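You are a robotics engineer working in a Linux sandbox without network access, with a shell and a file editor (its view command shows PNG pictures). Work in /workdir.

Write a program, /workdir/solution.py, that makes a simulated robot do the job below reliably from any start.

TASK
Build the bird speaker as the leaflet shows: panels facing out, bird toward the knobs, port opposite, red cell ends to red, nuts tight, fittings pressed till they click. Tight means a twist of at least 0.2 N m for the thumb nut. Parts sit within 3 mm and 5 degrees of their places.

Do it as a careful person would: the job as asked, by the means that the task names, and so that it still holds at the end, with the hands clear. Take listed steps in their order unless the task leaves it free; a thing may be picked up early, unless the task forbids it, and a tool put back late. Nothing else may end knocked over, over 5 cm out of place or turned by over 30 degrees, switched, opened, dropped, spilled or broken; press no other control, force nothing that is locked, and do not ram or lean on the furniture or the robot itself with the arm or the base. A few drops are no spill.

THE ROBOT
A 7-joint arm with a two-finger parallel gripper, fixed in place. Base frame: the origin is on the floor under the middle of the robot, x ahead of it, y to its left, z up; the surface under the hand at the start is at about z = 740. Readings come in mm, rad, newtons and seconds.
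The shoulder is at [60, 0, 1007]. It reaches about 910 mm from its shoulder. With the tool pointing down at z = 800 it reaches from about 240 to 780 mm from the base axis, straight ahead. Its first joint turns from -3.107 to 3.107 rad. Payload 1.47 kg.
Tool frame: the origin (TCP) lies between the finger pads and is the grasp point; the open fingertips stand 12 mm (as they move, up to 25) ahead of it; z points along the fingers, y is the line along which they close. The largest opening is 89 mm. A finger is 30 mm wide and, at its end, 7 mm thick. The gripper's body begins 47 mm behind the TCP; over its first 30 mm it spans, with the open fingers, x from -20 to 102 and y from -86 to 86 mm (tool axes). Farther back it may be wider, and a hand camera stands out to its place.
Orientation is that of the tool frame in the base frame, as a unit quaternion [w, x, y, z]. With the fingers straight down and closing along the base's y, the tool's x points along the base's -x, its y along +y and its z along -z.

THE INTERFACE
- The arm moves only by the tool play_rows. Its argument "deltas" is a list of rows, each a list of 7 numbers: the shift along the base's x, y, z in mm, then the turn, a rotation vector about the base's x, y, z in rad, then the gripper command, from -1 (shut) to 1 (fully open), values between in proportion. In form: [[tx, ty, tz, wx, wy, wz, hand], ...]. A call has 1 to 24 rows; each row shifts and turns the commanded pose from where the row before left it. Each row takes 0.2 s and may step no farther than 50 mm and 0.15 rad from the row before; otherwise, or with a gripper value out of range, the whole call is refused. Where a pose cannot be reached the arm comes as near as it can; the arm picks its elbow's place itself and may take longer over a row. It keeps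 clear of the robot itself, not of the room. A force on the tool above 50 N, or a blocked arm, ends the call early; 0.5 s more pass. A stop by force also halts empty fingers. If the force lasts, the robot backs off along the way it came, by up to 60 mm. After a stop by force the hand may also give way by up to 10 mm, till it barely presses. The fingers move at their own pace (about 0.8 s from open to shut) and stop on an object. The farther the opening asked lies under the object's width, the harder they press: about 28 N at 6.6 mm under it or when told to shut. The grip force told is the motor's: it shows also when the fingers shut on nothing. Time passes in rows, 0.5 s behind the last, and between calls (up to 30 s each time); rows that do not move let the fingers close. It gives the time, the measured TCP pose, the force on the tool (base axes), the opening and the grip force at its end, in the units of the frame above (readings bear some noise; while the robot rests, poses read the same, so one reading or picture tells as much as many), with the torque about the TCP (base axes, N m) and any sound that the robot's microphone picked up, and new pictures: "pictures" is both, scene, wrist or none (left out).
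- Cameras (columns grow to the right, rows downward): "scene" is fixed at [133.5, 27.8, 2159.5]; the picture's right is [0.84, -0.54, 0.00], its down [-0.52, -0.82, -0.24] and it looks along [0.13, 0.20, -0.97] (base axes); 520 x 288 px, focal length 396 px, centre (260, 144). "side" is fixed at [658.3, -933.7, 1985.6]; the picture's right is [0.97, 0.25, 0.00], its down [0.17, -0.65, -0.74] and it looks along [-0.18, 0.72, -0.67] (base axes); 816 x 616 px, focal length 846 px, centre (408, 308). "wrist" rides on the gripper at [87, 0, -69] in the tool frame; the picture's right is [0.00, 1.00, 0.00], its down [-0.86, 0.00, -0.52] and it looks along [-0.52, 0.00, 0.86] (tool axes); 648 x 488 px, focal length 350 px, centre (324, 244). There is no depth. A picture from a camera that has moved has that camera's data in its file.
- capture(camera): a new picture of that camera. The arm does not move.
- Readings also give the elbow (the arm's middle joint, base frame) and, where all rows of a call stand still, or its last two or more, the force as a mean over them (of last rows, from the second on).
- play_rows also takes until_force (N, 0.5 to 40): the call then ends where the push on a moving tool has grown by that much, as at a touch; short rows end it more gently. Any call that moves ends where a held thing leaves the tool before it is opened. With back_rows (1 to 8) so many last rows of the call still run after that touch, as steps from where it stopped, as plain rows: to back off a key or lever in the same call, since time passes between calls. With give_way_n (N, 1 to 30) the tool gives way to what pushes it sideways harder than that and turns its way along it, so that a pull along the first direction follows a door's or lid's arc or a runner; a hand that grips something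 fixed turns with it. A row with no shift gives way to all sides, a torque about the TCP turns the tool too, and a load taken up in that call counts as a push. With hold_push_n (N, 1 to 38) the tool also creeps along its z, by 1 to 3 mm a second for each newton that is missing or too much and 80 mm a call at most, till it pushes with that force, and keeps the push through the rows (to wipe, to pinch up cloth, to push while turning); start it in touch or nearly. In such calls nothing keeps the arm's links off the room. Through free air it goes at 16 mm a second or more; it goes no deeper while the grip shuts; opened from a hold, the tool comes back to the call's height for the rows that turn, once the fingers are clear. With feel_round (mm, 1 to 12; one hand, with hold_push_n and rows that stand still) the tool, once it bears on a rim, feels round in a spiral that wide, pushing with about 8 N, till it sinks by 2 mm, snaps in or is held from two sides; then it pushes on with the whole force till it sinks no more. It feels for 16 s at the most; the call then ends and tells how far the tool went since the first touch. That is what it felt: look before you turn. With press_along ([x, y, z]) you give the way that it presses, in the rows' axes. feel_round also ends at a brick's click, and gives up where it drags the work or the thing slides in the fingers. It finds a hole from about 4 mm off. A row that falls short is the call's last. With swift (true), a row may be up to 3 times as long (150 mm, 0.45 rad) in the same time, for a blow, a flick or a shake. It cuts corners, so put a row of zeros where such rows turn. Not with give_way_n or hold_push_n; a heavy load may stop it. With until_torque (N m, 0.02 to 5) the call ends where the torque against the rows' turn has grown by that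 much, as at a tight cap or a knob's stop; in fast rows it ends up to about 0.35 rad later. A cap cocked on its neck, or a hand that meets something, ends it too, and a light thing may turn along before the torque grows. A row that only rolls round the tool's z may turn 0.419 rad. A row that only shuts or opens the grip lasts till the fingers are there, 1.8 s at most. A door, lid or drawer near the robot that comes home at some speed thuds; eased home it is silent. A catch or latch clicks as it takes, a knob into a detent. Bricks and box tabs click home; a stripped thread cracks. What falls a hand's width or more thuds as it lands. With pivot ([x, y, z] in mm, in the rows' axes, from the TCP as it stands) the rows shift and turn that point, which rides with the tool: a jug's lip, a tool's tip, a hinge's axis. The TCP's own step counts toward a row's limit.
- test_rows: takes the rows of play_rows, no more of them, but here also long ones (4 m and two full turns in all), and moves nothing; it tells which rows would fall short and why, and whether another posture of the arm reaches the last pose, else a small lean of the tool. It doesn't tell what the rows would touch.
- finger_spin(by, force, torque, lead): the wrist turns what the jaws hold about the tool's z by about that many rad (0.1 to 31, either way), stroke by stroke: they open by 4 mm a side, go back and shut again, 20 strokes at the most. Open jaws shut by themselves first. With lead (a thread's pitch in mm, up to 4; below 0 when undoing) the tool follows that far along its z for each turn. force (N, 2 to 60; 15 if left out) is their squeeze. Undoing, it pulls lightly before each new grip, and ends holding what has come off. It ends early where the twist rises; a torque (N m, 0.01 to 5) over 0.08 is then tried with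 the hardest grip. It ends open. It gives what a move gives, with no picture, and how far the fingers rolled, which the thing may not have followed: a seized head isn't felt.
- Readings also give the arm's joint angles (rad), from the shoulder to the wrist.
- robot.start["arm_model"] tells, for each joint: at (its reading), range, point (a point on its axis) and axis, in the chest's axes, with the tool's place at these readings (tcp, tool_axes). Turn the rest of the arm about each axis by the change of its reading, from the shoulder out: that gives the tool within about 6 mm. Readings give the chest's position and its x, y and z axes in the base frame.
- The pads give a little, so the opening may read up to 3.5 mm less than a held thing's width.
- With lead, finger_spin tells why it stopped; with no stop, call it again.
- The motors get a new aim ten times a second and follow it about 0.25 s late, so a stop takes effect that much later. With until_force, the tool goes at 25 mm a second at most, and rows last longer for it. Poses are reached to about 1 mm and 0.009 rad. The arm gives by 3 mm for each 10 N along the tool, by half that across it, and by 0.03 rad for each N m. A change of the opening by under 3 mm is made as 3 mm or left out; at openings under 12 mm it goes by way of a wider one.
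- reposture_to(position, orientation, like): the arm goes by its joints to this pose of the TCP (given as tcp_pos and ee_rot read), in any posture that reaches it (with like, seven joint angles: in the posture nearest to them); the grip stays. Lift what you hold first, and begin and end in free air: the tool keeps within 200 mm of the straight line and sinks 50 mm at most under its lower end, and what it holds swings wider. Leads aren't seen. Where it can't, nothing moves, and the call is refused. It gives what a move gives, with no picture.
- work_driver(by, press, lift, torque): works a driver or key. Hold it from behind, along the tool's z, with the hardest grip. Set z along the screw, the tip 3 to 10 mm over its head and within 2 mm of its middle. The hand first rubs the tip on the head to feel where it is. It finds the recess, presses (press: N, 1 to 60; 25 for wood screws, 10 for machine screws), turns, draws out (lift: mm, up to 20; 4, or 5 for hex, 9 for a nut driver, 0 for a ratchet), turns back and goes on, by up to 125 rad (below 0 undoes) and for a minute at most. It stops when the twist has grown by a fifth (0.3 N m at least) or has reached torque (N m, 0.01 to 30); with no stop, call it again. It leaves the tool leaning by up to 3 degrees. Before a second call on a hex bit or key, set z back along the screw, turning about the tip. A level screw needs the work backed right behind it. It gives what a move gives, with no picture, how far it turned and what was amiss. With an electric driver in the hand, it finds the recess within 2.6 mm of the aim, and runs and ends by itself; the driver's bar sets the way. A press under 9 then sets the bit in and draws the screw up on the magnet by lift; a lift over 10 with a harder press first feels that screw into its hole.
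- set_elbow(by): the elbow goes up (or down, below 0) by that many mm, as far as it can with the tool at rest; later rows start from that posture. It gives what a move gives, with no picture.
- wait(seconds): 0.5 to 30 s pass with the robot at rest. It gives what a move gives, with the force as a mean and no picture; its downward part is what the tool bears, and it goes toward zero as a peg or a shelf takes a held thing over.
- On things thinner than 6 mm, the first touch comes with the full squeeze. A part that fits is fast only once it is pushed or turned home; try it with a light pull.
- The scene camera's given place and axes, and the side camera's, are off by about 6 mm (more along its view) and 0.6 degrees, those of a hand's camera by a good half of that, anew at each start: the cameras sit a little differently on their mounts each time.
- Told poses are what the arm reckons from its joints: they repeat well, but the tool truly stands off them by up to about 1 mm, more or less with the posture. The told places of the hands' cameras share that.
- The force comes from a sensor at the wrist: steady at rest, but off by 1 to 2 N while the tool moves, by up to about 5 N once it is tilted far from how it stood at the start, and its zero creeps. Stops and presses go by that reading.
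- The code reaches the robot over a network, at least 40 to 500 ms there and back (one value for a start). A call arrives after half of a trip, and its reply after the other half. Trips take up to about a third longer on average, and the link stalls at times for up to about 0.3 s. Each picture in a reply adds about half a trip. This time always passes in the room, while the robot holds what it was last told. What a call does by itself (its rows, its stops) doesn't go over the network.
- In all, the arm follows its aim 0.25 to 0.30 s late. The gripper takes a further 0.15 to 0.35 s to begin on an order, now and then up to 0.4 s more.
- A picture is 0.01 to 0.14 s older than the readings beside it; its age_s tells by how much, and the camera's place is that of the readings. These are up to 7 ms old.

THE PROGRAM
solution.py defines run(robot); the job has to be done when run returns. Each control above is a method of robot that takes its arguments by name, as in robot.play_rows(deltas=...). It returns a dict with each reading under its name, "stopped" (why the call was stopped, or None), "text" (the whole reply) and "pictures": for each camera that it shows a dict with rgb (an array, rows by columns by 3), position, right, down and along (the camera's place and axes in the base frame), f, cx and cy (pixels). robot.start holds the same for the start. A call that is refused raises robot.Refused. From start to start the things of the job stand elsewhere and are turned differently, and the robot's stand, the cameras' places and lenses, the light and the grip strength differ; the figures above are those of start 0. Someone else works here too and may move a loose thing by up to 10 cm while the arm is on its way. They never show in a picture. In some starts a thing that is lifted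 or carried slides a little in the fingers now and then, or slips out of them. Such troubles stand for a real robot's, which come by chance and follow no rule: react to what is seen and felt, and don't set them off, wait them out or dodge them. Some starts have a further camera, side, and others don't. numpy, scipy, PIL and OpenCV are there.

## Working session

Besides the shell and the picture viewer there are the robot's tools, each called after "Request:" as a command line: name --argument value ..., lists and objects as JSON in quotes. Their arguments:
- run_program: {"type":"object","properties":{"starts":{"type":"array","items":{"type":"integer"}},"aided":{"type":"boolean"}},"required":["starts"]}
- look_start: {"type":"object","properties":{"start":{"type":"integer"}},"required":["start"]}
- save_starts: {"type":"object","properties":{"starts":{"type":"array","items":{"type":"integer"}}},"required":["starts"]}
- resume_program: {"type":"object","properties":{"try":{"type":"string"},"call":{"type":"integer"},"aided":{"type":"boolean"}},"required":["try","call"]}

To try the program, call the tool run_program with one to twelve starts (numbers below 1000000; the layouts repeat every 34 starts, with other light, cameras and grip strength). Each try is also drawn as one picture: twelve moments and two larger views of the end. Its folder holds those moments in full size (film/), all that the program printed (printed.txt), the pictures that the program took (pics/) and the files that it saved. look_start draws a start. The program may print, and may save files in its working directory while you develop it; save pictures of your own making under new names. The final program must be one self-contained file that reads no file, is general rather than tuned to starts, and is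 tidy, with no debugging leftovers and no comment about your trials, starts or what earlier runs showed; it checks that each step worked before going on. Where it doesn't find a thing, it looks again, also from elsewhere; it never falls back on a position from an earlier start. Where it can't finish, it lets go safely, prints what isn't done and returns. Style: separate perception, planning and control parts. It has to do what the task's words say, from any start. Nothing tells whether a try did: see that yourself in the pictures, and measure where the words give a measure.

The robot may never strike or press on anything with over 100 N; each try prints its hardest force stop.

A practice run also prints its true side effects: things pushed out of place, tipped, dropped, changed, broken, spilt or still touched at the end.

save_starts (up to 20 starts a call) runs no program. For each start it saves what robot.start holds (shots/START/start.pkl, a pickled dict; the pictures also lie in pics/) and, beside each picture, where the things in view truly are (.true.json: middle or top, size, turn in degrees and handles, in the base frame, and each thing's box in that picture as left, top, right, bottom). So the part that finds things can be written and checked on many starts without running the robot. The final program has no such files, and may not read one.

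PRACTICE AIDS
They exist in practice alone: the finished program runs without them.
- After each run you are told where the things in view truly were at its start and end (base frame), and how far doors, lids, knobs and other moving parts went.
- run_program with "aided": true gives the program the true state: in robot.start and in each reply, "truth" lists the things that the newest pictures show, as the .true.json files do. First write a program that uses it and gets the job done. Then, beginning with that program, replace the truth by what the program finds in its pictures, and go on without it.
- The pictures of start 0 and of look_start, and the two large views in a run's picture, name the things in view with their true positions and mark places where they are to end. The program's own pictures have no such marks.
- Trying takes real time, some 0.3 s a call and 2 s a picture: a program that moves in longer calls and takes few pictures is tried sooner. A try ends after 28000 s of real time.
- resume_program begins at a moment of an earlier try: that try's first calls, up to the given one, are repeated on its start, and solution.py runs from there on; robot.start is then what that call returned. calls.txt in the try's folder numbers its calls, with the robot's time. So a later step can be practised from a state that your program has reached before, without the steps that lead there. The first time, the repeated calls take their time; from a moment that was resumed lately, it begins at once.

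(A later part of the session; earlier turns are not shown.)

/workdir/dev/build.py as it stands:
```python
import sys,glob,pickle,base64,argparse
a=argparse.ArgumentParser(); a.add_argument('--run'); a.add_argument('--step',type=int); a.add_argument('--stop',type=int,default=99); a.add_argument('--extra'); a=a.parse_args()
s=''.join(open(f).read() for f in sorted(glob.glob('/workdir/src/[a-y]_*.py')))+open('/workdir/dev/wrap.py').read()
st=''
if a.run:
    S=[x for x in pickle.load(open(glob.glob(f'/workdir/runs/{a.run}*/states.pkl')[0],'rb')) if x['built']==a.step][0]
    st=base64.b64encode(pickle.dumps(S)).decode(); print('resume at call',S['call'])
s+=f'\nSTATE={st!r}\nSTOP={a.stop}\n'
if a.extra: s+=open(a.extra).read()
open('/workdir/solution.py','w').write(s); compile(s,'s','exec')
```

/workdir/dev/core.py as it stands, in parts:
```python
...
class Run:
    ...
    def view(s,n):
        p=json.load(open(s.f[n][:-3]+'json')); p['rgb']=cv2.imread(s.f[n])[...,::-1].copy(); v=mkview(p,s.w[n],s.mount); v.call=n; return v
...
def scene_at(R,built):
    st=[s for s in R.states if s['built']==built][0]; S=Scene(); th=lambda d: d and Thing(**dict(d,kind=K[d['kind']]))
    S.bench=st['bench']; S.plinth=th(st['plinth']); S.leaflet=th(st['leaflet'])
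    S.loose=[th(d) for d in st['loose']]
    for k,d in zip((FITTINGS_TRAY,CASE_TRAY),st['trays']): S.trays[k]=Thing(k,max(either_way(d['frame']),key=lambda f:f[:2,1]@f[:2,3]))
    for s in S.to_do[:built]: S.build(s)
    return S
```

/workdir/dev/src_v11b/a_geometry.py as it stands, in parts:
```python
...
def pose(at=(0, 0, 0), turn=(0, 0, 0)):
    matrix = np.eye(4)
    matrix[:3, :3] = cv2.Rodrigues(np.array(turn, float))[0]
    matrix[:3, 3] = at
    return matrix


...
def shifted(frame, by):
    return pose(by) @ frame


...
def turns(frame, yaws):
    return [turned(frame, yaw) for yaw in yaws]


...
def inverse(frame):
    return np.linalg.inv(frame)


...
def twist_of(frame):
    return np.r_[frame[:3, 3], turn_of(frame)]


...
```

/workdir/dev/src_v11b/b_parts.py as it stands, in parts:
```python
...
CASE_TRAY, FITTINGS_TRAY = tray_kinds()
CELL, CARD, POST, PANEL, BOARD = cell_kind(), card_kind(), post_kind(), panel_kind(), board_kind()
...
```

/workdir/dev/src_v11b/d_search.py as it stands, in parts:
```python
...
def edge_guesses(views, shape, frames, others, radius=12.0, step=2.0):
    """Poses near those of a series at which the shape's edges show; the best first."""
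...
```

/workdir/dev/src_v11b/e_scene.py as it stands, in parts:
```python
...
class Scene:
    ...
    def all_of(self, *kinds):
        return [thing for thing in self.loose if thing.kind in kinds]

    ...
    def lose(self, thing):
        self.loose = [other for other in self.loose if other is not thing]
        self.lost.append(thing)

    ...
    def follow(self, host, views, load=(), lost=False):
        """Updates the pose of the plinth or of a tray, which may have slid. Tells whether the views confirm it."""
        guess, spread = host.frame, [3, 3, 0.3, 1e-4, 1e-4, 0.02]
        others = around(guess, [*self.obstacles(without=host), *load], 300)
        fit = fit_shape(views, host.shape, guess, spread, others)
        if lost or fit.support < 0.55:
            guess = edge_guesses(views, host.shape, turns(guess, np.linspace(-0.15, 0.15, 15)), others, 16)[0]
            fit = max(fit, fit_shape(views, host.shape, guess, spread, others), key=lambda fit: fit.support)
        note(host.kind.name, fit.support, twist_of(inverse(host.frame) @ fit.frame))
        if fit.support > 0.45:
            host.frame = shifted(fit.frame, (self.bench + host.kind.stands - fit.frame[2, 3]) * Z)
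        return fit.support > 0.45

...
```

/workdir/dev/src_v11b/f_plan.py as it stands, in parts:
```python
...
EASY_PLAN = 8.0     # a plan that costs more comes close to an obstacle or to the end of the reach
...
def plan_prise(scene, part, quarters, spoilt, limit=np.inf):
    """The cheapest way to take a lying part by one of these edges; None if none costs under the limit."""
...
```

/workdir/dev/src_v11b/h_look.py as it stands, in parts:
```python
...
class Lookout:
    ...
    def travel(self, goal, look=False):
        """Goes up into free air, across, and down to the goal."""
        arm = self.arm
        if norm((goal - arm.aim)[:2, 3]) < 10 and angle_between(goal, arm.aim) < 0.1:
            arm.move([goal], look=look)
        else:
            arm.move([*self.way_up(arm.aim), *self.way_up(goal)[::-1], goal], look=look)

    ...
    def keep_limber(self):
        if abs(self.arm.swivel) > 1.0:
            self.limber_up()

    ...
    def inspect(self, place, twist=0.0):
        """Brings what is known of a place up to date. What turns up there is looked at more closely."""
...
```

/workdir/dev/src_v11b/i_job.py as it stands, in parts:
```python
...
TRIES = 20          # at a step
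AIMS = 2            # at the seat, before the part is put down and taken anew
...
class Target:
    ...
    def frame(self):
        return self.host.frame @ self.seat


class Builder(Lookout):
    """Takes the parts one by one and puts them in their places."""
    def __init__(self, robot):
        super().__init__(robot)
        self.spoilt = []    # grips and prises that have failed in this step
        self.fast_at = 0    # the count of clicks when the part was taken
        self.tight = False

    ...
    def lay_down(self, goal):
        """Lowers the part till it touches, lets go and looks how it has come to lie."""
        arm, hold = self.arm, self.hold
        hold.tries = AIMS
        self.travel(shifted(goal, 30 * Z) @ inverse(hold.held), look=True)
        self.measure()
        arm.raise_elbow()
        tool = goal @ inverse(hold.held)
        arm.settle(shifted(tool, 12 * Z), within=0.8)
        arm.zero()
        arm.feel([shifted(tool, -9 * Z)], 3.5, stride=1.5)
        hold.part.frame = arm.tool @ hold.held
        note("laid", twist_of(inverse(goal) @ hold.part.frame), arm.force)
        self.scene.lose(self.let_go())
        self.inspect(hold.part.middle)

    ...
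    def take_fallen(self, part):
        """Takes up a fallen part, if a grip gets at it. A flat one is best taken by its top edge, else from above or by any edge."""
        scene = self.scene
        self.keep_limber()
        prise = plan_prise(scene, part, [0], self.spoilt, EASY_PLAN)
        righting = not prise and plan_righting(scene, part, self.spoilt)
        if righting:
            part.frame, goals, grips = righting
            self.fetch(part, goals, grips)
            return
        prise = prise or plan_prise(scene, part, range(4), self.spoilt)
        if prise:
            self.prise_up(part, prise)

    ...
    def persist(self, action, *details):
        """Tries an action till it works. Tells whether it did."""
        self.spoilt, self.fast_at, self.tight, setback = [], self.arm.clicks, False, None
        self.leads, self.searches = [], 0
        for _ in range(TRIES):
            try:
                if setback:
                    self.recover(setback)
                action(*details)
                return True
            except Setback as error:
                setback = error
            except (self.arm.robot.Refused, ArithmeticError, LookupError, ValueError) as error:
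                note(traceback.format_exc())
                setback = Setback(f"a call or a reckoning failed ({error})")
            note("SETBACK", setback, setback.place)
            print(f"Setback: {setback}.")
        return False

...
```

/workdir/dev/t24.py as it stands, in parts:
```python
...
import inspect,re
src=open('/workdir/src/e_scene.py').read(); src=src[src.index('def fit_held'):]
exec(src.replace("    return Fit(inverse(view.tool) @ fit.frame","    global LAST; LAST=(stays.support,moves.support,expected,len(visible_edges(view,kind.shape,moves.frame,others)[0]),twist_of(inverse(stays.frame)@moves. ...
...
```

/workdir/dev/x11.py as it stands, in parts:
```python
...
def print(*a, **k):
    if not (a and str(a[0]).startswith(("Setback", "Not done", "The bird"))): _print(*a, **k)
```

```bash
cd /workdir && cat src/c_fit.py src/d_search.py
```

```text
# =============================================================================
# Perception: fitting shapes to pictures
# =============================================================================


def camera_pose(picture):
    told = np.eye(4)
    told[:3] = np.column_stack([picture[key] for key in ("right", "down", "along", "position")])
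    return pose(told[:3, 3], turn_of(told))


class View:
    """One picture of the hand's camera. The mount is the correction to the camera's told pose."""

    def __init__(self, picture, opening, mount):
        self.smooth = cv2.GaussianBlur(picture["rgb"].astype(np.float32), (0, 0), 0.7)
        self.size = np.array(self.smooth.shape[1::-1])
        self.focal = picture["f"]
        self.centre = np.array([picture["cx"], picture["cy"]]) - 0.5
        self.told = camera_pose(picture)
        self.tool = self.told @ inverse(CAMERA)
        self.opening = opening
        self.mount = mount
        self.carried = []       # shapes that ride with the tool and hide the bench, with their poses in it
        self.likenesses = {}

    @property
    def camera(self):
        return self.told @ self.mount

    @property
    def eye(self):
        return self.camera[:3, 3]

    def project(self, points):
        local = carry(inverse(self.camera), points)
        return self.centre + self.focal * local[..., :2] / np.maximum(local[..., 2:], 1.0)

    def sample(self, image, pixels):
        pixels = pixels.astype(np.float32)
        return cv2.remap(image, pixels[..., 0], pixels[..., 1], cv2.INTER_LINEAR, borderMode=cv2.BORDER_REPLICATE)

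    def lookup(self, image, points):
        pixels = np.clip(self.project(points) + 0.5, 0, self.size - 1).astype(int)
        return image[pixels[..., 1], pixels[..., 0]]

    def covered(self, shape, frame):
        """The pixels that a thing takes up."""
        mask = np.zeros(self.size[::-1], np.uint8)
        for piece in shape.pieces:
            pixels = np.clip(self.project(carry(frame, piece)), -5000, 5000)
            cv2.fillConvexPoly(mask, cv2.convexHull(np.round(pixels).astype(np.int32)), 1)
        return cv2.dilate(mask, np.ones((3, 3), np.uint8)) > 0

    def clear(self):
        """The pixels that show neither the fingers, nor what they carry, nor the picture's border."""
        clear = np.pad(np.ones(self.size[::-1] - 10, bool), 5)
        for shape, held in [(finger_shape(round(self.opening)), np.eye(4)), *self.carried]:
            clear &= ~self.covered(shape, self.tool @ held)
        return clear

    def sees(self, points, others=()):
        """Which points lie in the picture, hidden neither by the fingers nor by the other things."""
        seen = self.lookup(self.clear, points)
        for shape, frame in others:
            back = inverse(frame)
            seen[seen] = ~shape.hides(carry(back, self.eye), carry(back, points[seen]), 0.8)
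        return seen

    def tones(self):
        """Each pixel's colour against the bench's wood, which takes out exposure and colour cast."""
        logs = np.log(self.smooth + 8)
        tones = np.dstack([logs[..., 0], logs[..., 0] - logs[..., 1], logs[..., 1] - logs[..., 2]])
        lit = tones[::4, ::4][tones[::4, ::4, 0] > 4.6]
        wood = np.array([5.2, 0.23, 0.31])
        for width in (0.1, 0.07, 0.05, 0.04):
            alike = lit[norm(lit[:, 1:] - wood[1:]) < width]
            if len(alike) > 200:
                wood = np.median(alike, axis=0)
        return tones - wood.astype(np.float32)

    def grain(self):
        """Each pixel's edge strength, 0 to 1, as a vector at twice the angle of the edge's normal."""
        scale = 8 * np.sqrt(self.smooth.mean(axis=2, keepdims=True) + 20)
        right, down = (cv2.Sobel(self.smooth, cv2.CV_32F, *order) / scale for order in ((1, 0), (0, 1)))
        doubled = np.dstack([(right ** 2 - down ** 2).sum(axis=2), (2 * right * down).sum(axis=2)])
        return cv2.GaussianBlur(doubled / (norm(doubled)[..., None] + 0.2), (0, 0), 1.0)

    def likeness(self, colour):
        """How well each pixel has the colour, 0 to 1."""
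        if colour not in self.likenesses:
            misses = [np.maximum(np.abs(self.tones - spans.mean(axis=1)) - np.ptp(spans, axis=1) / 2, 0)
                      for spans in np.float32(COLOURS[colour])]
            self.likenesses[colour] = np.max([np.exp(-np.square(miss) @ np.float32([70, 800, 500])) for miss in misses], axis=0)
        return self.likenesses[colour]

    def discount_paper(self, area):
        """Paper has nearly a panel's colour. In this area, what has just the paper's tint no longer counts as that."""
        paper = self.tones[area & (self.likeness("white") > 0.5)]
        if len(paper) > 1000:
            same = area & (norm(self.tones[..., 1:] - np.median(paper, axis=0)[1:]) < 0.045)
            self.likeness("pale")[same] = self.likeness("sunlit")[same] = 0


def visible_edges(view, shape, frame, others):
    """The shape's edge points and directions that the view shows, in the shape's own frame."""
    eye = carry(inverse(frame), view.eye)
    points, tangents = shape.edges_from(eye)
    rays = unit(points - eye)
    keep = ~shape.hides(eye, points, -0.15) & (norm(np.cross(rays, tangents)) > 0.25)
    keep[keep] = ~shape.hides(eye, points[keep] - 50 * rays[keep], 1.0)     # edges that merge with nearer ones
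    keep[keep] = view.sees(carry(frame, points[keep]), others)
    return points[keep], tangents[keep]


def edge_normals(view, frame, points, tangents):
    pixels = view.project(carry(frame, points))
    along = unit(view.project(carry(frame, points + 0.1 * tangents)) - pixels)
    return pixels, along, along[:, ::-1] * (1, -1)


def match_edges(view, frame, points, tangents, reach):
    """Looks across each edge for a step in colour. Gives its offset in pixels and its strength, 0 to 1."""
    pixels, along, across = edge_normals(view, frame, points, tangents)
    span = np.ceil(2.2 * reach) + 1.5
    offsets = np.arange(-span, span + 0.1, 0.5)
    lines = pixels[:, None] + offsets[None, :, None] * across[:, None]
    colour = sum(view.sample(view.smooth, lines + k * along[:, None]) for k in (-1.5, 0, 1.5)) / 3
    step = norm(colour[:, 2:] - colour[:, :-2]) / np.sqrt(colour[:, 1:-1].mean(axis=2) + 20)
    left, middle, right = step[:, :-2], step[:, 1:-1], step[:, 2:]
    strength = np.where((middle > left) & (middle >= right), middle ** 2 / (middle ** 2 + 0.6 ** 2), 0)
    offset = offsets[2:-2] + 0.25 * (right - left) / np.maximum(2 * middle - left - right, 1e-6)
    offset = np.where(strength > 0, offset, 0)
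    best = np.argmax(strength * np.sqrt(middle) * np.exp(-0.5 * (offset / reach) ** 2), axis=1)
    rows = np.arange(len(points))
    return offset[rows, best], strength[rows, best], across


def edge_equations(view, frame, points, tangents, reach):
    """For each edge point: how far off it is in the picture, how surely so, and how that
    changes with a twist of the frame (six numbers) and of the camera (six more)."""
    offsets, strengths, across = match_edges(view, frame, points, tangents, reach)
    to_camera = inverse(view.camera) @ frame
    local = carry(to_camera, points)
    slope = np.c_[across, -(across * local[:, :2]).sum(axis=1) / local[:, 2]] * (view.focal / local[:, 2:])
    in_frame = slope @ to_camera[:3, :3]
    return np.c_[offsets, strengths, in_frame, np.cross(points, in_frame), -slope, -np.cross(local, slope)]


def robust_step(equations, spread, moved, reach):
    """The twist that best meets the equations, with little regard for stray edges."""
    offsets, strengths, rows = equations[:, 0], equations[:, 1], equations[:, 2:2 + len(spread)]
    prior, change = 1 / np.square(spread), np.zeros(len(spread))
    for _ in range(3):
        weights = 0.5 * strengths / (1 + ((offsets - rows @ change) / (0.8 * reach)) ** 2) ** 2
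        change = np.linalg.solve(rows.T @ (rows * weights[:, None]) + np.diag(prior),
                                 rows.T @ (weights * offsets) - prior * moved)
    return change


def narrowing(reach):
    return np.r_[np.geomspace(max(reach, 0.8), 0.8, 8), 0.8, 0.8]


@dataclass
class Fit:
    frame: np.ndarray
    support: float      # the share of the visible edges that the pictures confirm


def fit_shape(views, shape, guess, spread, others=(), reach=3.0, pivot=np.eye(4)):
    """Moves the shape till its edges lie on those in the views.

    spread tells how far the guess may be off, as a twist about the pivot, a frame on the shape."""
    frame, back = guess @ pivot, inverse(pivot)
    for turn, scale in enumerate(narrowing(reach)):
        if turn % 4 == 0:
            edges = [(view, *visible_edges(view, shape, frame @ back, others)) for view in views]
            edges = [(view, carry(back, points), tangents @ back[:3, :3].T) for view, points, tangents in edges if len(points)]
        if not edges:
            return Fit(guess, 0.0)
        equations = np.vstack([edge_equations(view, frame, points, tangents, scale) for view, points, tangents in edges])
        change = robust_step(equations, spread, twist_of(inverse(guess @ pivot) @ frame), scale)
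        frame = frame @ pose(change[:3], change[3:])
    return Fit(frame @ back, np.sum(equations[:, 1] * np.exp(-0.5 * (equations[:, 0] / 0.9) ** 2)) / (len(equations) + 5))


def fit_mount(views, shape, guess, reach):
    """Corrects the camera's mount, which the views share, by the fingertips and by a level thing in view."""
    frame, mount = guess, views[0].mount
    for scale in narrowing(reach):
        equations = []
        for view in views:
            points, tangents = visible_edges(view, shape, frame, ())
            if len(points):
                equations.append(edge_equations(view, frame, points, tangents, scale))
            fingers = edge_equations(view, view.tool, *fingertip_edges(view.opening), 2 * scale)
            equations.append(fingers * np.r_[0.5, 8, [0] * 6, [0.5] * 6])
        change = robust_step(np.vstack(equations), np.array([8, 8, 3, 1e-4, 1e-4, 0.05, 4, 4, 4, 0.015, 0.015, 0.015]),
                             np.r_[twist_of(inverse(guess) @ frame), twist_of(mount)], scale)
        frame = frame @ pose(change[:3], change[3:6])
        mount[:] = mount @ pose(change[6:9], change[9:])
    return frame


# =============================================================================
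# Perception: finding things
# =============================================================================

PLAIN_BACK = 0.022  # a panel's back shows less relief than this
UPRIGHT = 0.3       # a part that leans less is taken as it stands


def halo(points, width):
    """Points that ring the given ones round, at their top and at their foot."""
    angle = spaced(24)
    spokes = np.c_[np.cos(angle), np.sin(angle)]
    hull = cv2.convexHull((points[:, None, :2] + width * spokes).reshape(-1, 2).astype(np.float32))[:, 0]
    hull = np.vstack([hull, hull[:1]])
    run = np.r_[0, np.cumsum(norm(np.diff(hull, axis=0)))]
    ring = np.column_stack([np.interp(angle / (2 * np.pi) * run[-1], run, line) for line in hull.T])
    return np.vstack([np.c_[ring, np.full(len(ring), z)] for z in (points[:, 2].max(), points[:, 2].min())])


def colour_share(views, maps, points):
    """How well sets of points show a colour, over all the views that see them."""
    found, seen = 0.0, 0.1 * points.shape[-2]
    for view, likeness in zip(views, maps):
        values = view.lookup(np.dstack([likeness * view.clear, view.clear]), points).sum(axis=-2)
        found, seen = found + values[..., 0], seen + values[..., 1]
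    return found / seen


def colour_guesses(views, kind, rest, near, radius):
    """Poses at which the kind, resting so, has its colours and its surroundings don't; the best first."""
    size = norm(carry(rest, kind.shape.skin)[:, :2]).max()
    step = np.clip(size / 14, 3, 10)
    paint = [([view.likeness(colour) for view in views], carry(rest, points)) for colour, points in kind.paint]
    anchor = paint[0][1][0] * (1, 1, 0)
    ticks = np.arange(-radius, radius, step)
    grid = np.stack(np.meshgrid(ticks, ticks, [0.0]), -1).reshape(-1, 3)
    grid = grid[norm(grid) < radius] + (near[0], near[1], 0) + anchor
    grid = grid[colour_share(views, paint[0][0], (grid + paint[0][1][0] - anchor)[:, None]) > 0.3]
    repeats = kind.symmetry * kind.guises if abs(rest[2, 2]) > 0.99 else 1
    yaws = np.arange(0, 2 * np.pi / repeats, step / size) if repeats else [0.0]
    ring = halo(carry(rest, kind.shape.skin), 1.5 * step)
    guesses = []
    for yaw in yaws:
        turn = flat(0, 0, 0, yaw)
        origins = grid - carry(turn, anchor)
        origins = origins[colour_share(views, paint[0][0], origins[:, None] + carry(turn, paint[0][1][1::5])) > 0.4]
        inside = [colour_share(views, maps, origins[:, None] + carry(turn, points)) for maps, points in paint]
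        outside = colour_share(views, paint[0][0], origins[:, None] + carry(turn, ring))
        scores = np.prod(inside, axis=0) ** (1 / len(paint)) - 0.8 * outside
        guesses.append(np.c_[scores, origins[:, :2], np.full(len(scores), yaw)])
    guesses = np.vstack(guesses)
    guesses = guesses[guesses[:, 0] > 0.2]
    while len(guesses):
        score, x, y, yaw = guesses[np.argmax(guesses[:, 0])]
        yield score, flat(x, y, 0, yaw) @ rest
        guesses = guesses[norm(guesses[:, 1:3] - (x, y)) > 0.7 * size]


def edge_share(views, shape, frame, others, shifts=np.zeros((1, 3)), expected=0):
    """How well the shape's edge points, or the expected number of them, meet edges in the views; for each of the shifts."""
    met, count = np.zeros(len(shifts)), 0
    for view in views:
        points, tangents = visible_edges(view, shape, frame, others)
        stride, count = 1 + len(points) // 150, count + len(points)
        points, tangents = points[::stride], tangents[::stride]
        right, down = edge_normals(view, frame, points, tangents)[2].T
        grain = view.lookup(view.grain, shifts[:, None] + carry(frame, points))
        met += stride * (grain[..., 0] @ (right ** 2 - down ** 2) + grain[..., 1] @ (2 * right * down))
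    return met / (max(count, expected) + 5)


def edge_guesses(views, shape, frames, others, radius=12.0, step=2.0):
    """Poses near those of a series at which the shape's edges show; the best first."""
    ticks = np.arange(-radius, radius + 0.1, step)
    shifts = np.stack(np.meshgrid(ticks, ticks, [0.0]), -1).reshape(-1, 3)
    shares = np.array([edge_share(views, shape, frame, others, shifts) for frame in frames])
    best = shares.max(axis=1)
    peaks = np.flatnonzero((best >= np.roll(best, 1)) & (best >= np.roll(best, -1)))
    return [shifted(frames[peak], shifts[np.argmax(shares[peak])]) for peak in peaks[np.argsort(-best[peaks])]]


def fit_resting(views, kind, guess, others, shift, turn):
    """Fits a thing that rests as in the guess, but may be off by so much."""
    spread = [shift, shift, 0.3, kind.leans[0] + 1e-4, kind.leans[1] + 1e-4, turn if kind.symmetry else 1e-4]
    return fit_shape(views, kind.shape, guess, spread, others, reach=max(0.7 * shift, 3))


def guise_shares(views, kind, frame, others):
    """How well each of the look-alike turns of a thing agrees with the views."""
    return np.array([edge_share(views, kind.telltale, frame @ flat(0, 0, 0, yaw), others)[0] for yaw in spaced(kind.guises)])


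def overlaps(shape, frame, others):
    return any(np.mean(other.gap_to(carry(inverse(place) @ frame, shape.skin)) < 0.5) > 0.2
               for other, place in around(frame, others, 300))


def find(views, kind, rest, near, radius, count=1, others=()):
    """Up to so many things of a kind within the radius, each with its certainty; the most certain first."""
    found = []
    for score, guess in itertools.islice(colour_guesses(views, kind, rest, near, radius), count + 3):
        if overlaps(kind.shape, guess, others):
            continue
        close = around(guess, others, 250)
        starts = edge_guesses(views, kind.shape, turns(guess, spaced(48)), close)[:2] if kind.guises > 1 else [guess]
        fit = max((fit_resting(views, kind, start, close, 5 + kind.radius / 20, 0.1) for start in starts),
                  key=lambda fit: fit.support)
        if kind.guises > 1:
            yaw = spaced(kind.guises)[np.argmax(guise_shares(views, kind, fit.frame, close))]
            fit = fit_resting(views, kind, fit.frame @ flat(0, 0, 0, yaw), close, 1.0, 0.03)
        found.append((score * fit.support, fit.frame))
    chosen = []
    for certainty, frame in sorted(found, key=lambda entry: -entry[0]):
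        if not overlaps(kind.shape, frame, [(kind.shape, place) for _, place in chosen]):
            chosen.append((certainty, frame))
    return chosen[:count]


def reach_for(views, frame, shift):
    """How many pixels to search for edges that may be off by so many mm."""
    return max(0.7 * shift * np.mean([view.focal / distance(view.camera, frame) for view in views]), 3)


def fit_loose(views, kind, guess, others, shift=2.0, turn=0.04):
    """Fits a part that may lie anyhow."""
    return fit_shape(views, kind.shape, guess, [shift] * 3 + [turn] * 3, others, reach_for(views, guess, shift), pose(kind.fall.middle))


def fit_lying(views, kind, guess, others):
    """Fits a part that lies still on a level floor."""
    pivot = inverse(guess) @ pose(carry(guess, kind.fall.middle))
    for shift, turn in ((6, 0.2), (2, 0.05)):
        fit = fit_shape(views, kind.shape, guess, [shift, shift, 0.4, 0.02, 0.02, turn], others, reach_for(views, guess, shift), pivot)
        guess = fit.frame
    return fit


def polish(views, kind, fit, others):
    """Starts anew from poses round a fit, whose edges may have caught on the wrong ones."""
    middle = pose(kind.fall.middle)
    nudges = [nudge for way in (X, Y, Z, -X, -Y, -Z) for nudge in (pose(3.5 * way), pose(turn=0.14 * way))]
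    nudges += about(Z, *spaced(kind.guises)[1:])
    for _ in range(4):
        fits = [fit_loose(views, kind, fit.frame @ middle @ nudge @ inverse(middle), others, 3, 0.12) for nudge in nudges]
        best = max(fits, key=lambda fit: fit.support)
        if best.support < fit.support + 0.01:
            break
        fit = best
    return fit


def mark_evidence(views, kind, frame):
    """Above 0 if the views show the mark on a part's one end, below 0 if they should and don't."""
    if kind.fall.mark is None:
        return 0.0
    *sets, least = kind.fall.mark
    evidence = []
    for view in views:
        eye = carry(inverse(frame), view.eye)
        if abs(unit(eye)[2]) > 0.3 and not kind.shape.hides(eye, sets[0][:1], 0).any() and view.sees(carry(frame, sets[0])).all():
            first, second = (view.sample(view.tones, view.project(carry(frame, points))[None])[0].mean(axis=0) for points in sets)
            evidence.append(norm(first - second) - least)
    return np.mean(evidence) if evidence else 0.0


def end_for_end(kind, frame):
    """Turns a part over about a diagonal, which leaves a post's grooves where they are."""
    middle = pose(kind.fall.middle)
    return frame @ middle @ pose(turn=np.pi * unit(X + Y)) @ inverse(middle)


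def levelled(kind, frame):
    """A round part's pose, turned about its own axis so that its y lies level."""
    if kind is CELL:
        return frame @ pose(turn=-np.arctan2(frame[2, 1], frame[2, 2]) * X)
    if kind.symmetry or abs(frame[2, 2]) > np.cos(UPRIGHT):
        return frame
    return frame @ flat(0, 0, 0, np.arctan2(-frame[2, 1], -frame[2, 0]))


def fallen_guesses(views, kind, ways, floors, near, radius, others):
    """Poses at which a part shows its colours, lying in one of these ways; the best first."""
    anyhow, guesses = replace(kind, paint=kind.fall.paint, guises=1), []
    for turn, floor in itertools.product(ways, floors):
        found = itertools.islice(colour_guesses(views, anyhow, kind.lying(turn, floor), near, radius), 8)
        guesses += itertools.islice((entry for entry in found if not overlaps(kind.shape, entry[1], others)), 2)
    return [guess for _, guess in sorted(guesses, key=lambda entry: -entry[0])]


def fit_fallen(views, kind, guess, others):
    close = around(guess, others, 350)
    fit = fit_loose(views, kind, fit_loose(views, kind, guess, close, 6, 0.25).frame, close, 3, 0.12)
    if kind.fall.mark:
        frame = max(fit.frame, end_for_end(kind, fit.frame), key=lambda frame: mark_evidence(views, kind, frame))
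        fit = fit_loose(views, kind, frame, close)
    return fit


def relief_of(view, frame, shift=(0, 0)):
    """The lightness round the middle of a panel's face, by angle and radius."""
    radius, angle = np.meshgrid(np.arange(4.0, 35, 2), spaced(96))
    disc = np.dstack([shift[0] + radius * np.cos(angle), np.full(radius.shape, -5.5), shift[1] + 47 + radius * np.sin(angle)])
    return np.log(view.sample(view.smooth, view.project(carry(frame, disc))).mean(axis=2) + 8)


def read_panel(view, frame):
    """How much relief the near side of a panel shows, and which one it is."""
    readings = []
    for shift in itertools.product(range(-4, 5), range(-8, 9)):
        light = relief_of(view, frame, shift)
        waves = np.square(np.abs(np.fft.rfft(light[:, 4:], axis=0)) / len(light)).mean(axis=1)
        readings.append((np.sqrt(waves[3:].sum()), np.median(light[:, 11:]) - np.median(light[:, :7]),
                         (waves[8] + waves[16]) / waves[3:].sum()))
    relief, dark_middle, eightfold = np.transpose(readings)
    note("panel", relief.min(), dark_middle.max(), eightfold.max())
    if dark_middle.max() > 0.5:
        return dark_middle.max(), "port"
    return relief.min(), "rosette" if eightfold.max() > 0.27 else "bird"


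def carving(view, frame):
    """Where a panel's face shows edges, as a picture at one pixel to the millimetre."""
    x, z = np.meshgrid(np.arange(-42.0, 43), np.arange(5.0, 90))
    light = np.log(view.sample(view.smooth, view.project(carry(frame, np.dstack([x, np.full(x.shape, -8.0), z])))).mean(axis=2) + 8)
    return cv2.GaussianBlur(np.sqrt(np.hypot(*np.gradient(light))), (0, 0), 1.5)


def same_carving(first, second):
    return cv2.matchTemplate(first, second[6:-6, 6:-6], cv2.TM_CCOEFF_NORMED).max()
```

```bash
cd /workdir && for d in runs/05[578]_*; do [ -f $d/log.txt ] && echo $d $(grep -E "^[0-9]+ (case|fittings) tray" $d/log.txt | awk '{printf "%s ", $4}' | cut -c1-260); done
```

```text
runs/055_start126 0.73 0.71 0.71 0.84 0.70 0.75 0.56 0.75 0.80 0.79 0.76 0.75 0.79 0.79 0.77
runs/055_start131 0.72 0.68 0.69 0.73 0.68 0.70 0.74 0.72 0.71 0.70 0.76 0.77 0.76 0.76 0.76 0.76 0.76 0.75 0.77
runs/055_start135 0.73 0.71 0.68
runs/055_start5023 0.72 0.67 0.67 0.66
runs/057_start5023 0.66
runs/058_start131 0.73 0.68 0.69 0.69 0.66 0.57 0.62 0.73 0.70 0.71 0.67 0.71 0.66 0.72 0.73 0.70
runs/058_start135 0.74 0.74 0.68 0.73 0.69 0.60 0.72 0.72 0.74 0.74 0.74 0.73 0.72 0.73
runs/058_start140 0.70 0.70 0.71 0.73
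runs/058_start147 0.71 0.70 0.59 0.62 0.56 0.52 0.36 0.35 0.33 0.34 0.33 0.41 0.41 0.38 0.43 0.38 0.39 0.43 0.39 0.33 0.40 0.38 0.42 0.41 0.33 0.42 0.42 0.34 0.34 0.35 0.40 0.44 0.41 0.33 0.41 0.32 0.39 0.37 0.41 0.42 0.39 0.34 0.32 0.31 0.35 0.32 0.41 0.44 0.33 0.42 0.39 0.33
runs/058_start153 0.66 0.58 0.71 0.71 0.71 0.72 0.72 0.73 0.71 0.73 0.73 0.74 0.71 0.71 0.70 0.75 0.72 0.68 0.69 0.68 0.73 0.73 0.72 0.70 0.69 0.71 0.69 0.63
runs/058_start158 0.68 0.66 0.66 0.74 0.60 0.71 0.71
runs/058_start164 0.77 0.74
runs/058_start5023 0.70 0.69 0.68 0.63 0.75 0.58 0.74 0.75 0.70 0.74 0.76
```

```bash
cd /workdir && cat dev/ed.py && python3 - <<'EOF'
import re
def sub(f,a,b):
    s=open(f).read(); assert s.count(a)==1,(f,a,s.count(a)); open(f,'w').write(s.replace(a,b))
sub('src/e_scene.py',"""            guess = edge_guesses(views, host.shape, turns(guess, np.linspace(-0.15, 0.15, 15)), others, 16)[0]
""","""            radius = 16 if host is self.plinth else 50
            guess = edge_guesses(views, host.shape, turns(guess, np.linspace(-0.15, 0.15, 15)), others, radius)[0]
""")
sub('src/i_job.py',"""        self.spoilt = []    # grips and prises that have failed in this step
""","""        self.spoilt = []    # grips and prises that have failed in this step
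        self.layings = 0    # how often a part has been laid down in this step
""")
sub('src/i_job.py',"""        hold.tries = AIMS
        self.travel(shifted(goal, 30 * Z) @ inverse(hold.held), look=True)
""","""        hold.tries, self.layings = AIMS, self.layings + 1
        self.travel(shifted(goal, 30 * Z) @ inverse(hold.held), look=True)
""")
sub('src/i_job.py','''        """Takes up a fallen part, if a grip gets at it. A flat one is best taken by its top edge, else from above or by any edge."""
        scene = self.scene
        self.keep_limber()
        prise = plan_prise(scene, part, [0], self.spoilt, EASY_PLAN)
''','''        """Takes up a fallen part, if a grip gets at it. A flat one is best taken by its top edge, else from above or by any edge.

        The more often it has been laid down anew, the more awkward a way to its top edge will do."""
        scene = self.scene
        self.keep_limber()
        prise = plan_prise(scene, part, [0], self.spoilt, EASY_PLAN + 4 * self.layings)
''')
sub('src/i_job.py',"""        self.leads, self.searches = [], 0
        for _ in range(TRIES):""","""        self.leads, self.searches, self.layings = [], 0, 0
        for _ in range(TRIES):""")
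EOF
cat > dev/t61.py <<'EOF'
exec(open('/workdir/dev/core.py').read())
R=Run('058_start147'); 
for calls in (range(403,406),range(422,425),range(380,383),[361],[368]):
    S=scene_at(R,8); S.lose([p for p in S.all_of(PANEL) if p.face=='bird'][0])
    T=S.trays[CASE_TRAY]; T.frame=T.frame@pose((0.6,12.2,0),(0,0,-.032))@pose((-2.5,.5,0)); f0=T.frame
    V=[R.view(n) for n in calls if n in R.f]; t=time.time()
    VERBOSE=True; ok=S.follow(T,V); print(list(calls),len(V),ok,twist_of(inverse(f0)@T.frame),round(time.time()-t,1))
EOF
timeout 500 python3 dev/t61.py
```

```text
def sub(f,a,b,c=1):
    f='/workdir/src/'+[x for x in __import__('os').listdir('/workdir/src') if x.startswith(f+'_')][0]
    s=open(f).read(); assert a in s,(f,a); assert c==0 or s.count(a)==1,(f,s.count(a),a); open(f,'w').write(s.replace(a,b))
def cut(f,a,b,new):
    f='/workdir/src/'+[x for x in __import__('os').listdir('/workdir/src') if x.startswith(f+'_')][0]
    s=open(f).read(); i=s.index(a); j=s.index(b,i+1) if b else len(s); open(f,'w').write(s[:i]+new+s[j:])
case tray 0.5408154123879436 [ -0.416 -30.328   0.348  -0.     -0.      0.016]
[403, 404, 405] 3 True [ -0.416 -30.328  -0.     -0.     -0.      0.016] 2.6
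case tray 0.5615533090006536 [ -0.795 -30.4     0.509  -0.     -0.      0.015]
[422, 423, 424] 3 True [ -0.795 -30.4    -0.     -0.     -0.      0.015] 2.4
case tray 0.4779251007966087 [ -0.698 -30.154   0.062  -0.     -0.      0.017]
[380, 381, 382] 3 True [ -0.698 -30.154  -0.     -0.     -0.      0.017] 2.5
case tray 0.5669650947289183 [ -0.106 -30.547   0.021  -0.     -0.      0.016]
[361] 1 True [ -0.106 -30.547  -0.     -0.     -0.      0.016] 0.7
case tray 0.5754643483412057 [ -0.114 -30.516   0.07   -0.     -0.      0.014]
[368] 1 True [ -0.114 -30.516  -0.     -0.     -0.      0.014] 0.7
```

```bash
cd /workdir && cat src/g_arm.py; sed -n '395,402p' runs/058_start147/calls.txt | cut -c1-200; grep -E "^(39[5-9]|40[0-3]) " runs/058_start147/replies.txt | cut -c1-200; grep -E "^(9[3-7]|10[5-9]|11[0-2]) " runs/058_start153/replies.txt | cut -c1-200
```

```text
# =============================================================================
# Control: the arm and the gripper
# =============================================================================


class Setback(Exception):
    """Something did not go as planned; the step can be tried again, after a new look at the place."""

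    def __init__(self, reason, place=None, host=None):
        super().__init__(reason)
        self.place = place  # where loose parts may have moved
        self.host = host    # a tray that may have slid


class Arm:
    """Moves the tool between poses, and keeps its newest readings."""

    def __init__(self, robot):
        self.robot = robot
        self.mount = np.eye(4)
        self.offsets = []
        self.asked = FULL_OPENING
        self.clicks = 0
        self.hitch = None   # why the last move ended early
        self.tare = np.zeros(3)
        self._read(robot.start)
        self.aim = self.tool

    def _read(self, reply):
        self.reply = reply
        self.opening = reply["width"]
        self.force = np.array(reply["force"]) - self.tare
        self.swivel, self.roll = reply["joint angles"][2], reply["joint angles"][6]
        self.clicks += "snap" in reply["text"] or "click" in reply["text"]
        picture = (reply.get("pictures") or {}).get("wrist")
        if picture:
            self.view = View(picture, self.opening, self.mount)
            self.tool = self.view.tool
            self.offsets.append(self.tool[:3, 3] - reply["tcp_pos"])
        else:
            turn = Rotation.from_quat(np.roll(reply["ee_rot"], -1)).as_rotvec()
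            self.tool = pose(reply["tcp_pos"] + np.median(self.offsets, axis=0), turn)

    def play(self, poses, openings=(), **options):
        """Runs through the poses, one to a row, the first ones with these openings. Tells whether it came to their end."""
        poses, openings = list(poses), iter(openings)
        while poses:
            part, poses, rows = poses[:24], poses[24:], []
            for a, b in zip([self.aim] + part, part):
                self.set_hand(next(openings, self.asked))
                rows.append([*(b - a)[:3, 3].tolist(), *turn_of(b @ inverse(a)).tolist(), 2 * self.asked / FULL_OPENING - 1])
            self._read(self.robot.play_rows(deltas=rows, **{
                key: value for key, value in options.items() if key != "pictures" or not poses}))
            self.aim = part[-1]
            short = distance(self.aim, self.tool) - norm(self.force) * 0.35 + 100 * max(angle_between(self.aim, self.tool) - 0.05, 0)
            self.hitch = self.reply["stopped"] or short > 12 and "hold_push_n" not in options and "it fell short"
            if self.hitch or short > 2.5:
                self.aim = self.tool
            if self.hitch:
                return False
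        return True

    def rows_through(self, waypoints, stride):
        poses, start, roll = [], self.aim, self.roll
        for waypoint in waypoints:
            poses += glide(start, waypoint, roll, stride)
            start, roll = waypoint, roll if angle_between(start, waypoint) < 0.2 else wrist_of(waypoint)[1]
        return poses

    def move(self, waypoints, stride=40.0, look=False):
        """Goes through free air."""
        poses = self.rows_through(waypoints, stride)
        poses.append(poses[-1] if poses else self.aim)
        if not self.play(poses, **({"pictures": "wrist"} if look else {})):
            raise Setback("the arm was stopped: " + self.hitch)
        miss = twist_of(inverse(self.aim) @ self.tool)
        self.aim = self.aim @ pose(0.5 * miss[:3], 0.3 * miss[3:])

    def look(self):
        self.play([self.aim], pictures="wrist")
        return self.view

    def feel(self, waypoints, force, stride=5.0, **options):
        """Goes slowly till something pushes back with the force. Tells whether the way was free."""
        return self.play(self.rows_through(waypoints, stride), until_force=float(force), **options)

    def settle(self, goal, point=(0, 0, 0), within=0.3):
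        """Brings a point that rides with the tool to its goal; the joints take their aims in steps."""
        for attempt in range(8):
            self.move([goal], stride=20)
            miss = carry(goal, point) - carry(self.tool, point)
            if norm(miss[:2]) < within + 0.06 * attempt and abs(miss[2]) < 1:
                break
        if norm(miss) > 2.5:
            raise Setback("the arm does not get to its place")

    def zero(self):
        """Takes the present force reading for no force."""
        self.tare = self.tare + self.force
        self.force = np.zeros(3)

    def press(self, force, depth):
        """Pushes straight down, harder and harder, till something clicks or the force or the depth is reached."""
        start, clicks = self.tool, self.clicks
        outward = np.r_[unit(start[:2, 3] - SHOULDER[:2]), 0]
        for _ in range(24):
            goal = force if self.clicks == clicks else 7.0
            if self.force[2] > goal - 1.5 or self.tool[2, 3] < start[2, 3] - depth:
                break
            sideways = (0.6 * (start - self.tool)[:3, 3] + 0.1 * self.force) * (1, 1, 0)
            deeper = np.clip(0.3 * (goal - self.force[2]), 0.5, 1.8)
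            if not self.play([shifted(self.aim, sideways - deeper * (Z + 0.3 * outward))] * 2):
                break
            trace("push", twist_of(self.tool)[:3] - twist_of(start)[:3], self.force, self.clicks)

    def relax(self):
        """Takes the load off the tool, so that it does not spring when it lets go."""
        for _ in range(5):
            if norm(self.force) < 4:
                break
            outward = np.r_[unit(self.tool[:2, 3] - SHOULDER[:2]), 0]
            back = 0.25 * (self.force[2] - 2) * (Z + 0.3 * outward) + 0.12 * self.force * (1, 1, 0)
            self.play([shifted(self.aim, back)] * 2)

    def feel_round(self, radius):
        self.play([self.aim] * 4, hold_push_n=8.0, press_along=[0, 0, -1], feel_round=float(radius))
        self.aim = shifted(self.tool, -self.force * (0.15, 0.15, 0.3))

    def rub(self, radius, turn, point):
        """Slides in a small spiral, out and in again, under a light push."""
        phase = np.arange(1, 25) / 24
        sizes, angles = np.sin(np.pi * phase), 6 * np.pi * phase
        centre = carry(self.aim, point)
        rows = [flat(*(centre + radius * size * np.array([np.cos(angle), np.sin(angle), 0])), turn * size * np.sin(0.7 * angle))
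                @ shifted(self.aim, -centre) for size, angle in zip(sizes, angles)]
        self.play(rows, hold_push_n=4.0, press_along=[0, 0, -1])
        self.aim = shifted(self.tool, -self.force * (0.15, 0.15, 0.3))

    def set_hand(self, opening):
        """The fingers go to this opening during the next move."""
        self.asked = float(np.clip(opening, 0, FULL_OPENING))

    def open_to(self, opening):
        self.set_hand(opening)
        self.play([self.aim] * 2)

    def draw_along(self, stages, force):
        """Goes in one go through poses, each with its opening, and shuts. The fingertip that
        touches the work at the outset bears on it with the force, which eases as the fingers close."""
        self.press(force, 7)
        first, widest = stages[0]
        sunk = first[2, 3] + finger_length(self.opening) - finger_length(widest) - self.aim[2, 3]
        rows = [(shifted(tool, (0.15 * force * (1 - opening / widest) - sunk) * Z), opening)
                for (start, _), (goal, opening) in zip(stages[:1] + stages, stages) for tool in glide(start, goal, self.roll, 10)]
        note("  preload", sunk, self.force)
        self.play([tool for tool, _ in rows], [opening * (opening > 28) for _, opening in rows[1:]] + [0])
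        note("  drawn", self.opening, self.reply["grip_force"], self.force, self.hitch)

    def straighten_elbow(self):
        """Takes the posture with the elbow upright, from which the wrist turns equally far both ways."""
        turn = np.roll(Rotation.from_matrix(self.tool[:3, :3]).as_quat(), 1)
        like = [float(bearing(self.tool)), -0.3, 0, 2.1, 0, 1.35, float(wrist_of(self.tool)[1])]
        try:
            self._read(self.robot.reposture_to(position=list(self.reply["tcp_pos"]), orientation=turn.tolist(), like=like))
        except self.robot.Refused:
            return
        self.aim = self.tool

    def raise_elbow(self):
        """Lifts an elbow that has swung aside: with the hand aslant, the forearm would come down on the work."""
        if 0.6 < abs(self.swivel) < 2.5 and self.tool[2, 2] > -0.88:
            self._read(self.robot.set_elbow(by=300.0))
            note("elbow", self.swivel, self.roll, twist_of(inverse(self.aim) @ self.tool))

    def spin(self, angle, **options):
        """Turns what is between the fingers. Tells how far they rolled, and whether the twist stopped them."""
        self._read(self.robot.finger_spin(by=float(angle), **options))
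        self.aim = self.tool
        self.set_hand(self.opening)
        rolled = re.search(r"fingers rolled: (-?[\d.]+)", self.reply["text"])
        return abs(float(rolled[1])) if rolled else 0.0, "twist" in (self.reply["stopped"] or "")
395 1265.3 s play_rows
396 1271.1 s play_rows
397 1274.2 s play_rows
398 1276.3 s play_rows
399 1278.5 s play_rows
400 1280.2 s play_rows
401 1281.9 s play_rows
402 1287.9 s play_rows
395 play_rows {'until_force': 25.0} 3 rows [ 0.  0. 15. -0. -0. -0.] hand 0.41 -> t: 1265.3 | tcp_pos: [150.3, 600.2, 796.6] | ee_rot: [0.005, 0.726, 0.688, 0.002] | force: [-1.1, 1.0, 0.2] | moment: 
396 play_rows {} 24 rows [-24.17 -38.34 138.73  -0.2   -0.    -1.96] hand 0.41 -> t: 1271.1 | tcp_pos: [126.7, 561.8, 934.5] | ee_rot: [0.064, 0.973, -0.22, -0.041] | force: [-1.3, 1.2, 0.0] | moment:
397 play_rows {'pictures': 'wrist'} 11 rows [  -4.27   -6.77 -124.9    -0.06   -0.02   -0.34] hand 0.41 -> t: 1274.2 | tcp_pos: [122.1, 554.7, 809.5] | ee_rot: [0.08, 0.919, -0.384, -0.034] | force: [
398 play_rows {} 2 rows [  0.18   0.36 -16.48   0.    -0.     0.  ] hand 0.41 -> t: 1276.3 | tcp_pos: [122.5, 555.0, 792.8] | ee_rot: [0.08, 0.919, -0.384, -0.034] | force: [-0.9, 1.5, 0.6] | moment: 
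399 play_rows {'until_force': 3.5} 14 rows [ -0.19   0.33 -20.58   0.    -0.     0.  ] hand 0.41 -> t: 1278.5 | tcp_pos: [122.7, 556.0, 788.7] | ee_rot: [0.077, 0.92, -0.384, -0.033] | force: [-0.9, 1
400 play_rows {} 2 rows [ 0.  0.  0. -0. -0. -0.] hand 0.62 -> t: 1280.2 | tcp_pos: [122.5, 555.0, 788.8] | ee_rot: [0.081, 0.919, -0.385, -0.032] | force: [-1.4, 1.6, 0.6] | mean force: [-1.18, 1.36,
401 play_rows {'pictures': 'wrist'} 4 rows [ 0.  0. 45. -0.  0.  0.] hand 0.62 -> t: 1281.9 | tcp_pos: [122.2, 555.3, 833.7] | ee_rot: [0.081, 0.919, -0.385, -0.032] | force: [-1.6, 1.4, 0.6] | moment
402 play_rows {} 24 rows [-30.6    5.18 145.53   0.26   0.1    2.22] hand 0.62 -> t: 1287.9 | tcp_pos: [92.5, 560.7, 979.6] | ee_rot: [0.003, 0.751, 0.66, -0.026] | force: [-0.8, 1.4, 0.6] | moment: [
403 play_rows {'pictures': 'wrist'} 11 rows [-16.1    2.72  25.91   0.07  -0.02   1.17] hand 0.62 -> t: 1291.0 | tcp_pos: [76.1, 564.3, 1005.5] | ee_rot: [0.001, 0.258, 0.966, 0.002] | force: [-1.1, 1
93 play_rows {'pictures': 'wrist'} 8 rows [ -0.44   4.39 -81.02  -0.     0.     0.35] hand 1.00 -> t: 349.8 | tcp_pos: [390.8, 270.4, 854.2] | ee_rot: [-0.001, 0.258, 0.966, -0.001] | force: [0.0, 0.3
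94 play_rows {} 24 rows [-20.31  12.21  70.56  -0.     0.    -2.39] hand 1.00 -> t: 355.4 | tcp_pos: [370.4, 283.0, 924.8] | ee_rot: [-0.003, 0.994, 0.111, 0.001] | force: [0.0, 0.4, 0.2] | moment: [-
95 play_rows {'pictures': 'wrist'} 20 rows [-15.24   9.16 -72.21  -0.     0.    -1.8 ] hand 1.00 -> t: 360.1 | tcp_pos: [354.9, 291.5, 853.3] | ee_rot: [-0.002, 0.709, -0.705, -0.001] | force: [-0.1, 
96 play_rows {'pictures': 'wrist'} 23 rows [  2.39 -11.86  -0.39  -0.     0.     1.57] hand 1.00 -> t: 365.5 | tcp_pos: [358.2, 280.7, 853.1] | ee_rot: [0.0, 1.0, 0.001, -0.001] | force: [0.0, 0.2, 0.
97 play_rows {'pictures': 'wrist'} 18 rows [ 10.95 -10.04 -43.98  -0.03   0.06   0.8 ] hand 0.67 -> t: 399.8 | tcp_pos: [369.2, 270.7, 808.8] | ee_rot: [0.013, 0.921, 0.387, -0.028] | force: [0.0, 0.4
105 play_rows {'pictures': 'wrist'} 13 rows [ -12.49   17.49 -125.95   -0.06   -0.04    0.59] hand -1.00 -> t: 422.8 | tcp_pos: [315.9, 343.3, 802.0] | ee_rot: [0.064, -0.08, 0.995, 0.005] | force: [0
106 play_rows {} 2 rows [  0.68   0.07 -16.64  -0.01   0.06  -0.  ] hand -1.00 -> t: 424.4 | tcp_pos: [316.5, 343.3, 785.0] | ee_rot: [0.035, -0.08, 0.996, 0.002] | force: [0.1, 0.3, 0.5] | moment: [-
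107 play_rows {'until_force': 3.5} 14 rows [ -0.    -0.07 -20.54   0.     0.    -0.  ] hand -1.00 -> t: 427.0 | tcp_pos: [316.7, 343.5, 774.7] | ee_rot: [0.035, -0.08, 0.996, 0.002] | force: [-0.4, 0.
108 play_rows {} 2 rows [ 0.  0.  0. -0.  0.  0.] hand 0.56 -> t: 428.5 | tcp_pos: [316.7, 343.5, 774.7] | ee_rot: [0.035, -0.08, 0.996, 0.002] | force: [-0.3, 0.2, 0.4] | mean force: [-0.27, 0.23, 0.
109 play_rows {'pictures': 'wrist'} 4 rows [ 0.  0. 45.  0. -0. -0.] hand 0.56 -> t: 429.9 | tcp_pos: [316.6, 343.0, 819.7] | ee_rot: [0.036, -0.08, 0.996, 0.002] | force: [-0.1, 0.4, 0.3] | moment: [
110 play_rows {'pictures': 'wrist'} 18 rows [-40.84  29.65 184.92   0.03   0.08  -1.21] hand 0.56 -> t: 434.3 | tcp_pos: [275.5, 372.7, 1005.1] | ee_rot: [-0.002, 0.5, 0.866, 0.002] | force: [0.0, 0.3
111 play_rows {'pictures': 'wrist'} 12 rows [  39.44 -113.68   -0.11   -0.     -0.      1.31] hand 0.56 -> t: 437.5 | tcp_pos: [315.1, 259.3, 1004.7] | ee_rot: [-0.003, -0.131, 0.991, 0.0] | force: [-
112 play_rows {} 24 rows [25.22 52.1  -0.03 -0.   -0.   -2.84] hand 0.56 -> t: 443.2 | tcp_pos: [341.7, 312.7, 1004.9] | ee_rot: [-0.002, 0.96, 0.282, -0.002] | force: [-0.2, 0.3, 0.6] | moment: [-0.0
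```

```bash
cd /workdir && cat > dev/x14.py <<'EOF'

_restore0 = _restore
def _restore(b, st):
    _restore0(b, st); b.arm.aim = b.arm.tool; b.arm.asked = b.arm.opening
    step = b.scene.to_do[0]
    b.scene.lose([p for p in b.scene.all_of(step.kind) if p.face == step.face][0])
    b.inspect(np.array(PLACE))
Builder.draw_plinth_closer = lambda self: None
EOF
(cat dev/x14.py; echo "PLACE=(118.7,550.9,754.)") > /tmp/x.py && python3 dev/build.py --run 058_start147 --step 8 --stop 9 --extra /tmp/x.py
```

```text
resume at call 271
```

Request:
resume_program --try "058_start147" --call 405

```text
start 147: the program ran to its end; ended at 1713 s after 103 calls; force stops 0; side effects: none; picture: runs/059_start147/film.png
truly, at the start (base frame, mm): speaker plinth middle [338.0, 467.0, 809.0], turned -37.0 degrees; corner post middle [-13.0, 627.0, 796.0], turned -43.0 degrees; corner post middle [106.0, 591.0, 796.0], turned -107.0 degrees; corner post middle [75.0, 545.0, 796.0], turned 47.0 degrees; corner post middle [118.0, 504.0, 796.0], turned -43.0 degrees; bird panel middle [78.0, 679.0, 793.0], turned -43.0 degrees; port panel middle [169.0, 600.0, 793.0], turned -43.0 degrees; rosette panel middle [139.0, 744.0, 793.0], turned -43.0 degrees; rosette panel middle [227.0, 662.0, 793.0], turned -43.0 degrees; top board middle [528.0, 296.0, 761.0], turned -36.0 degrees; small loudspeaker middle [642.0, 258.0, 764.0], turned -36.0 degrees; brass grille middle [601.0, 197.0, 752.0], turned -36.0 degrees; amplifier card middle [427.0, 229.0, 771.0], turned -36.0 degrees; battery cell middle [503.0, 193.0, 755.0], turned -36.0 degrees; wooden knob middle [566.0, 138.0, 754.0], turned -36.0 degrees; battery cell middle [483.0, 166.0, 755.0],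 turned -36.0 degrees
truly, at the end (base frame, mm): speaker plinth middle [338.0, 467.0, 809.0], turned -37.0 degrees; corner post middle [275.0, 475.0, 809.0], turned -37.0 degrees; corner post middle [431.0, 497.0, 809.0], turned 143.0 degrees; corner post middle [342.0, 564.0, 809.0], turned -127.0 degrees; corner post middle [363.0, 408.0, 809.0], turned 53.0 degrees; bird panel middle [317.0, 439.0, 811.0], turned -37.0 degrees; port panel middle [388.0, 533.0, 811.0], turned 143.0 degrees; rosette panel middle [123.0, 729.0, 793.0], turned -44.0 degrees; rosette panel middle [209.0, 645.0, 793.0], turned -44.0 degrees; top board middle [527.0, 295.0, 761.0], turned -36.0 degrees; small loudspeaker middle [642.0, 258.0, 764.0], turned -36.0 degrees; brass grille middle [600.0, 197.0, 752.0], turned -36.0 degrees; amplifier card middle [330.0, 456.0, 790.0], turned -37.0 degrees; battery cell middle [371.0, 510.0, 776.0], turned -37.0 degrees; wooden knob middle [565.0, 138.0, 754.0], turned -36.0 degrees; battery cell middle [352.0, 485.0, 776.0], turned -38.0 degrees
Setback: the fingers missed the panel.
built 9
```

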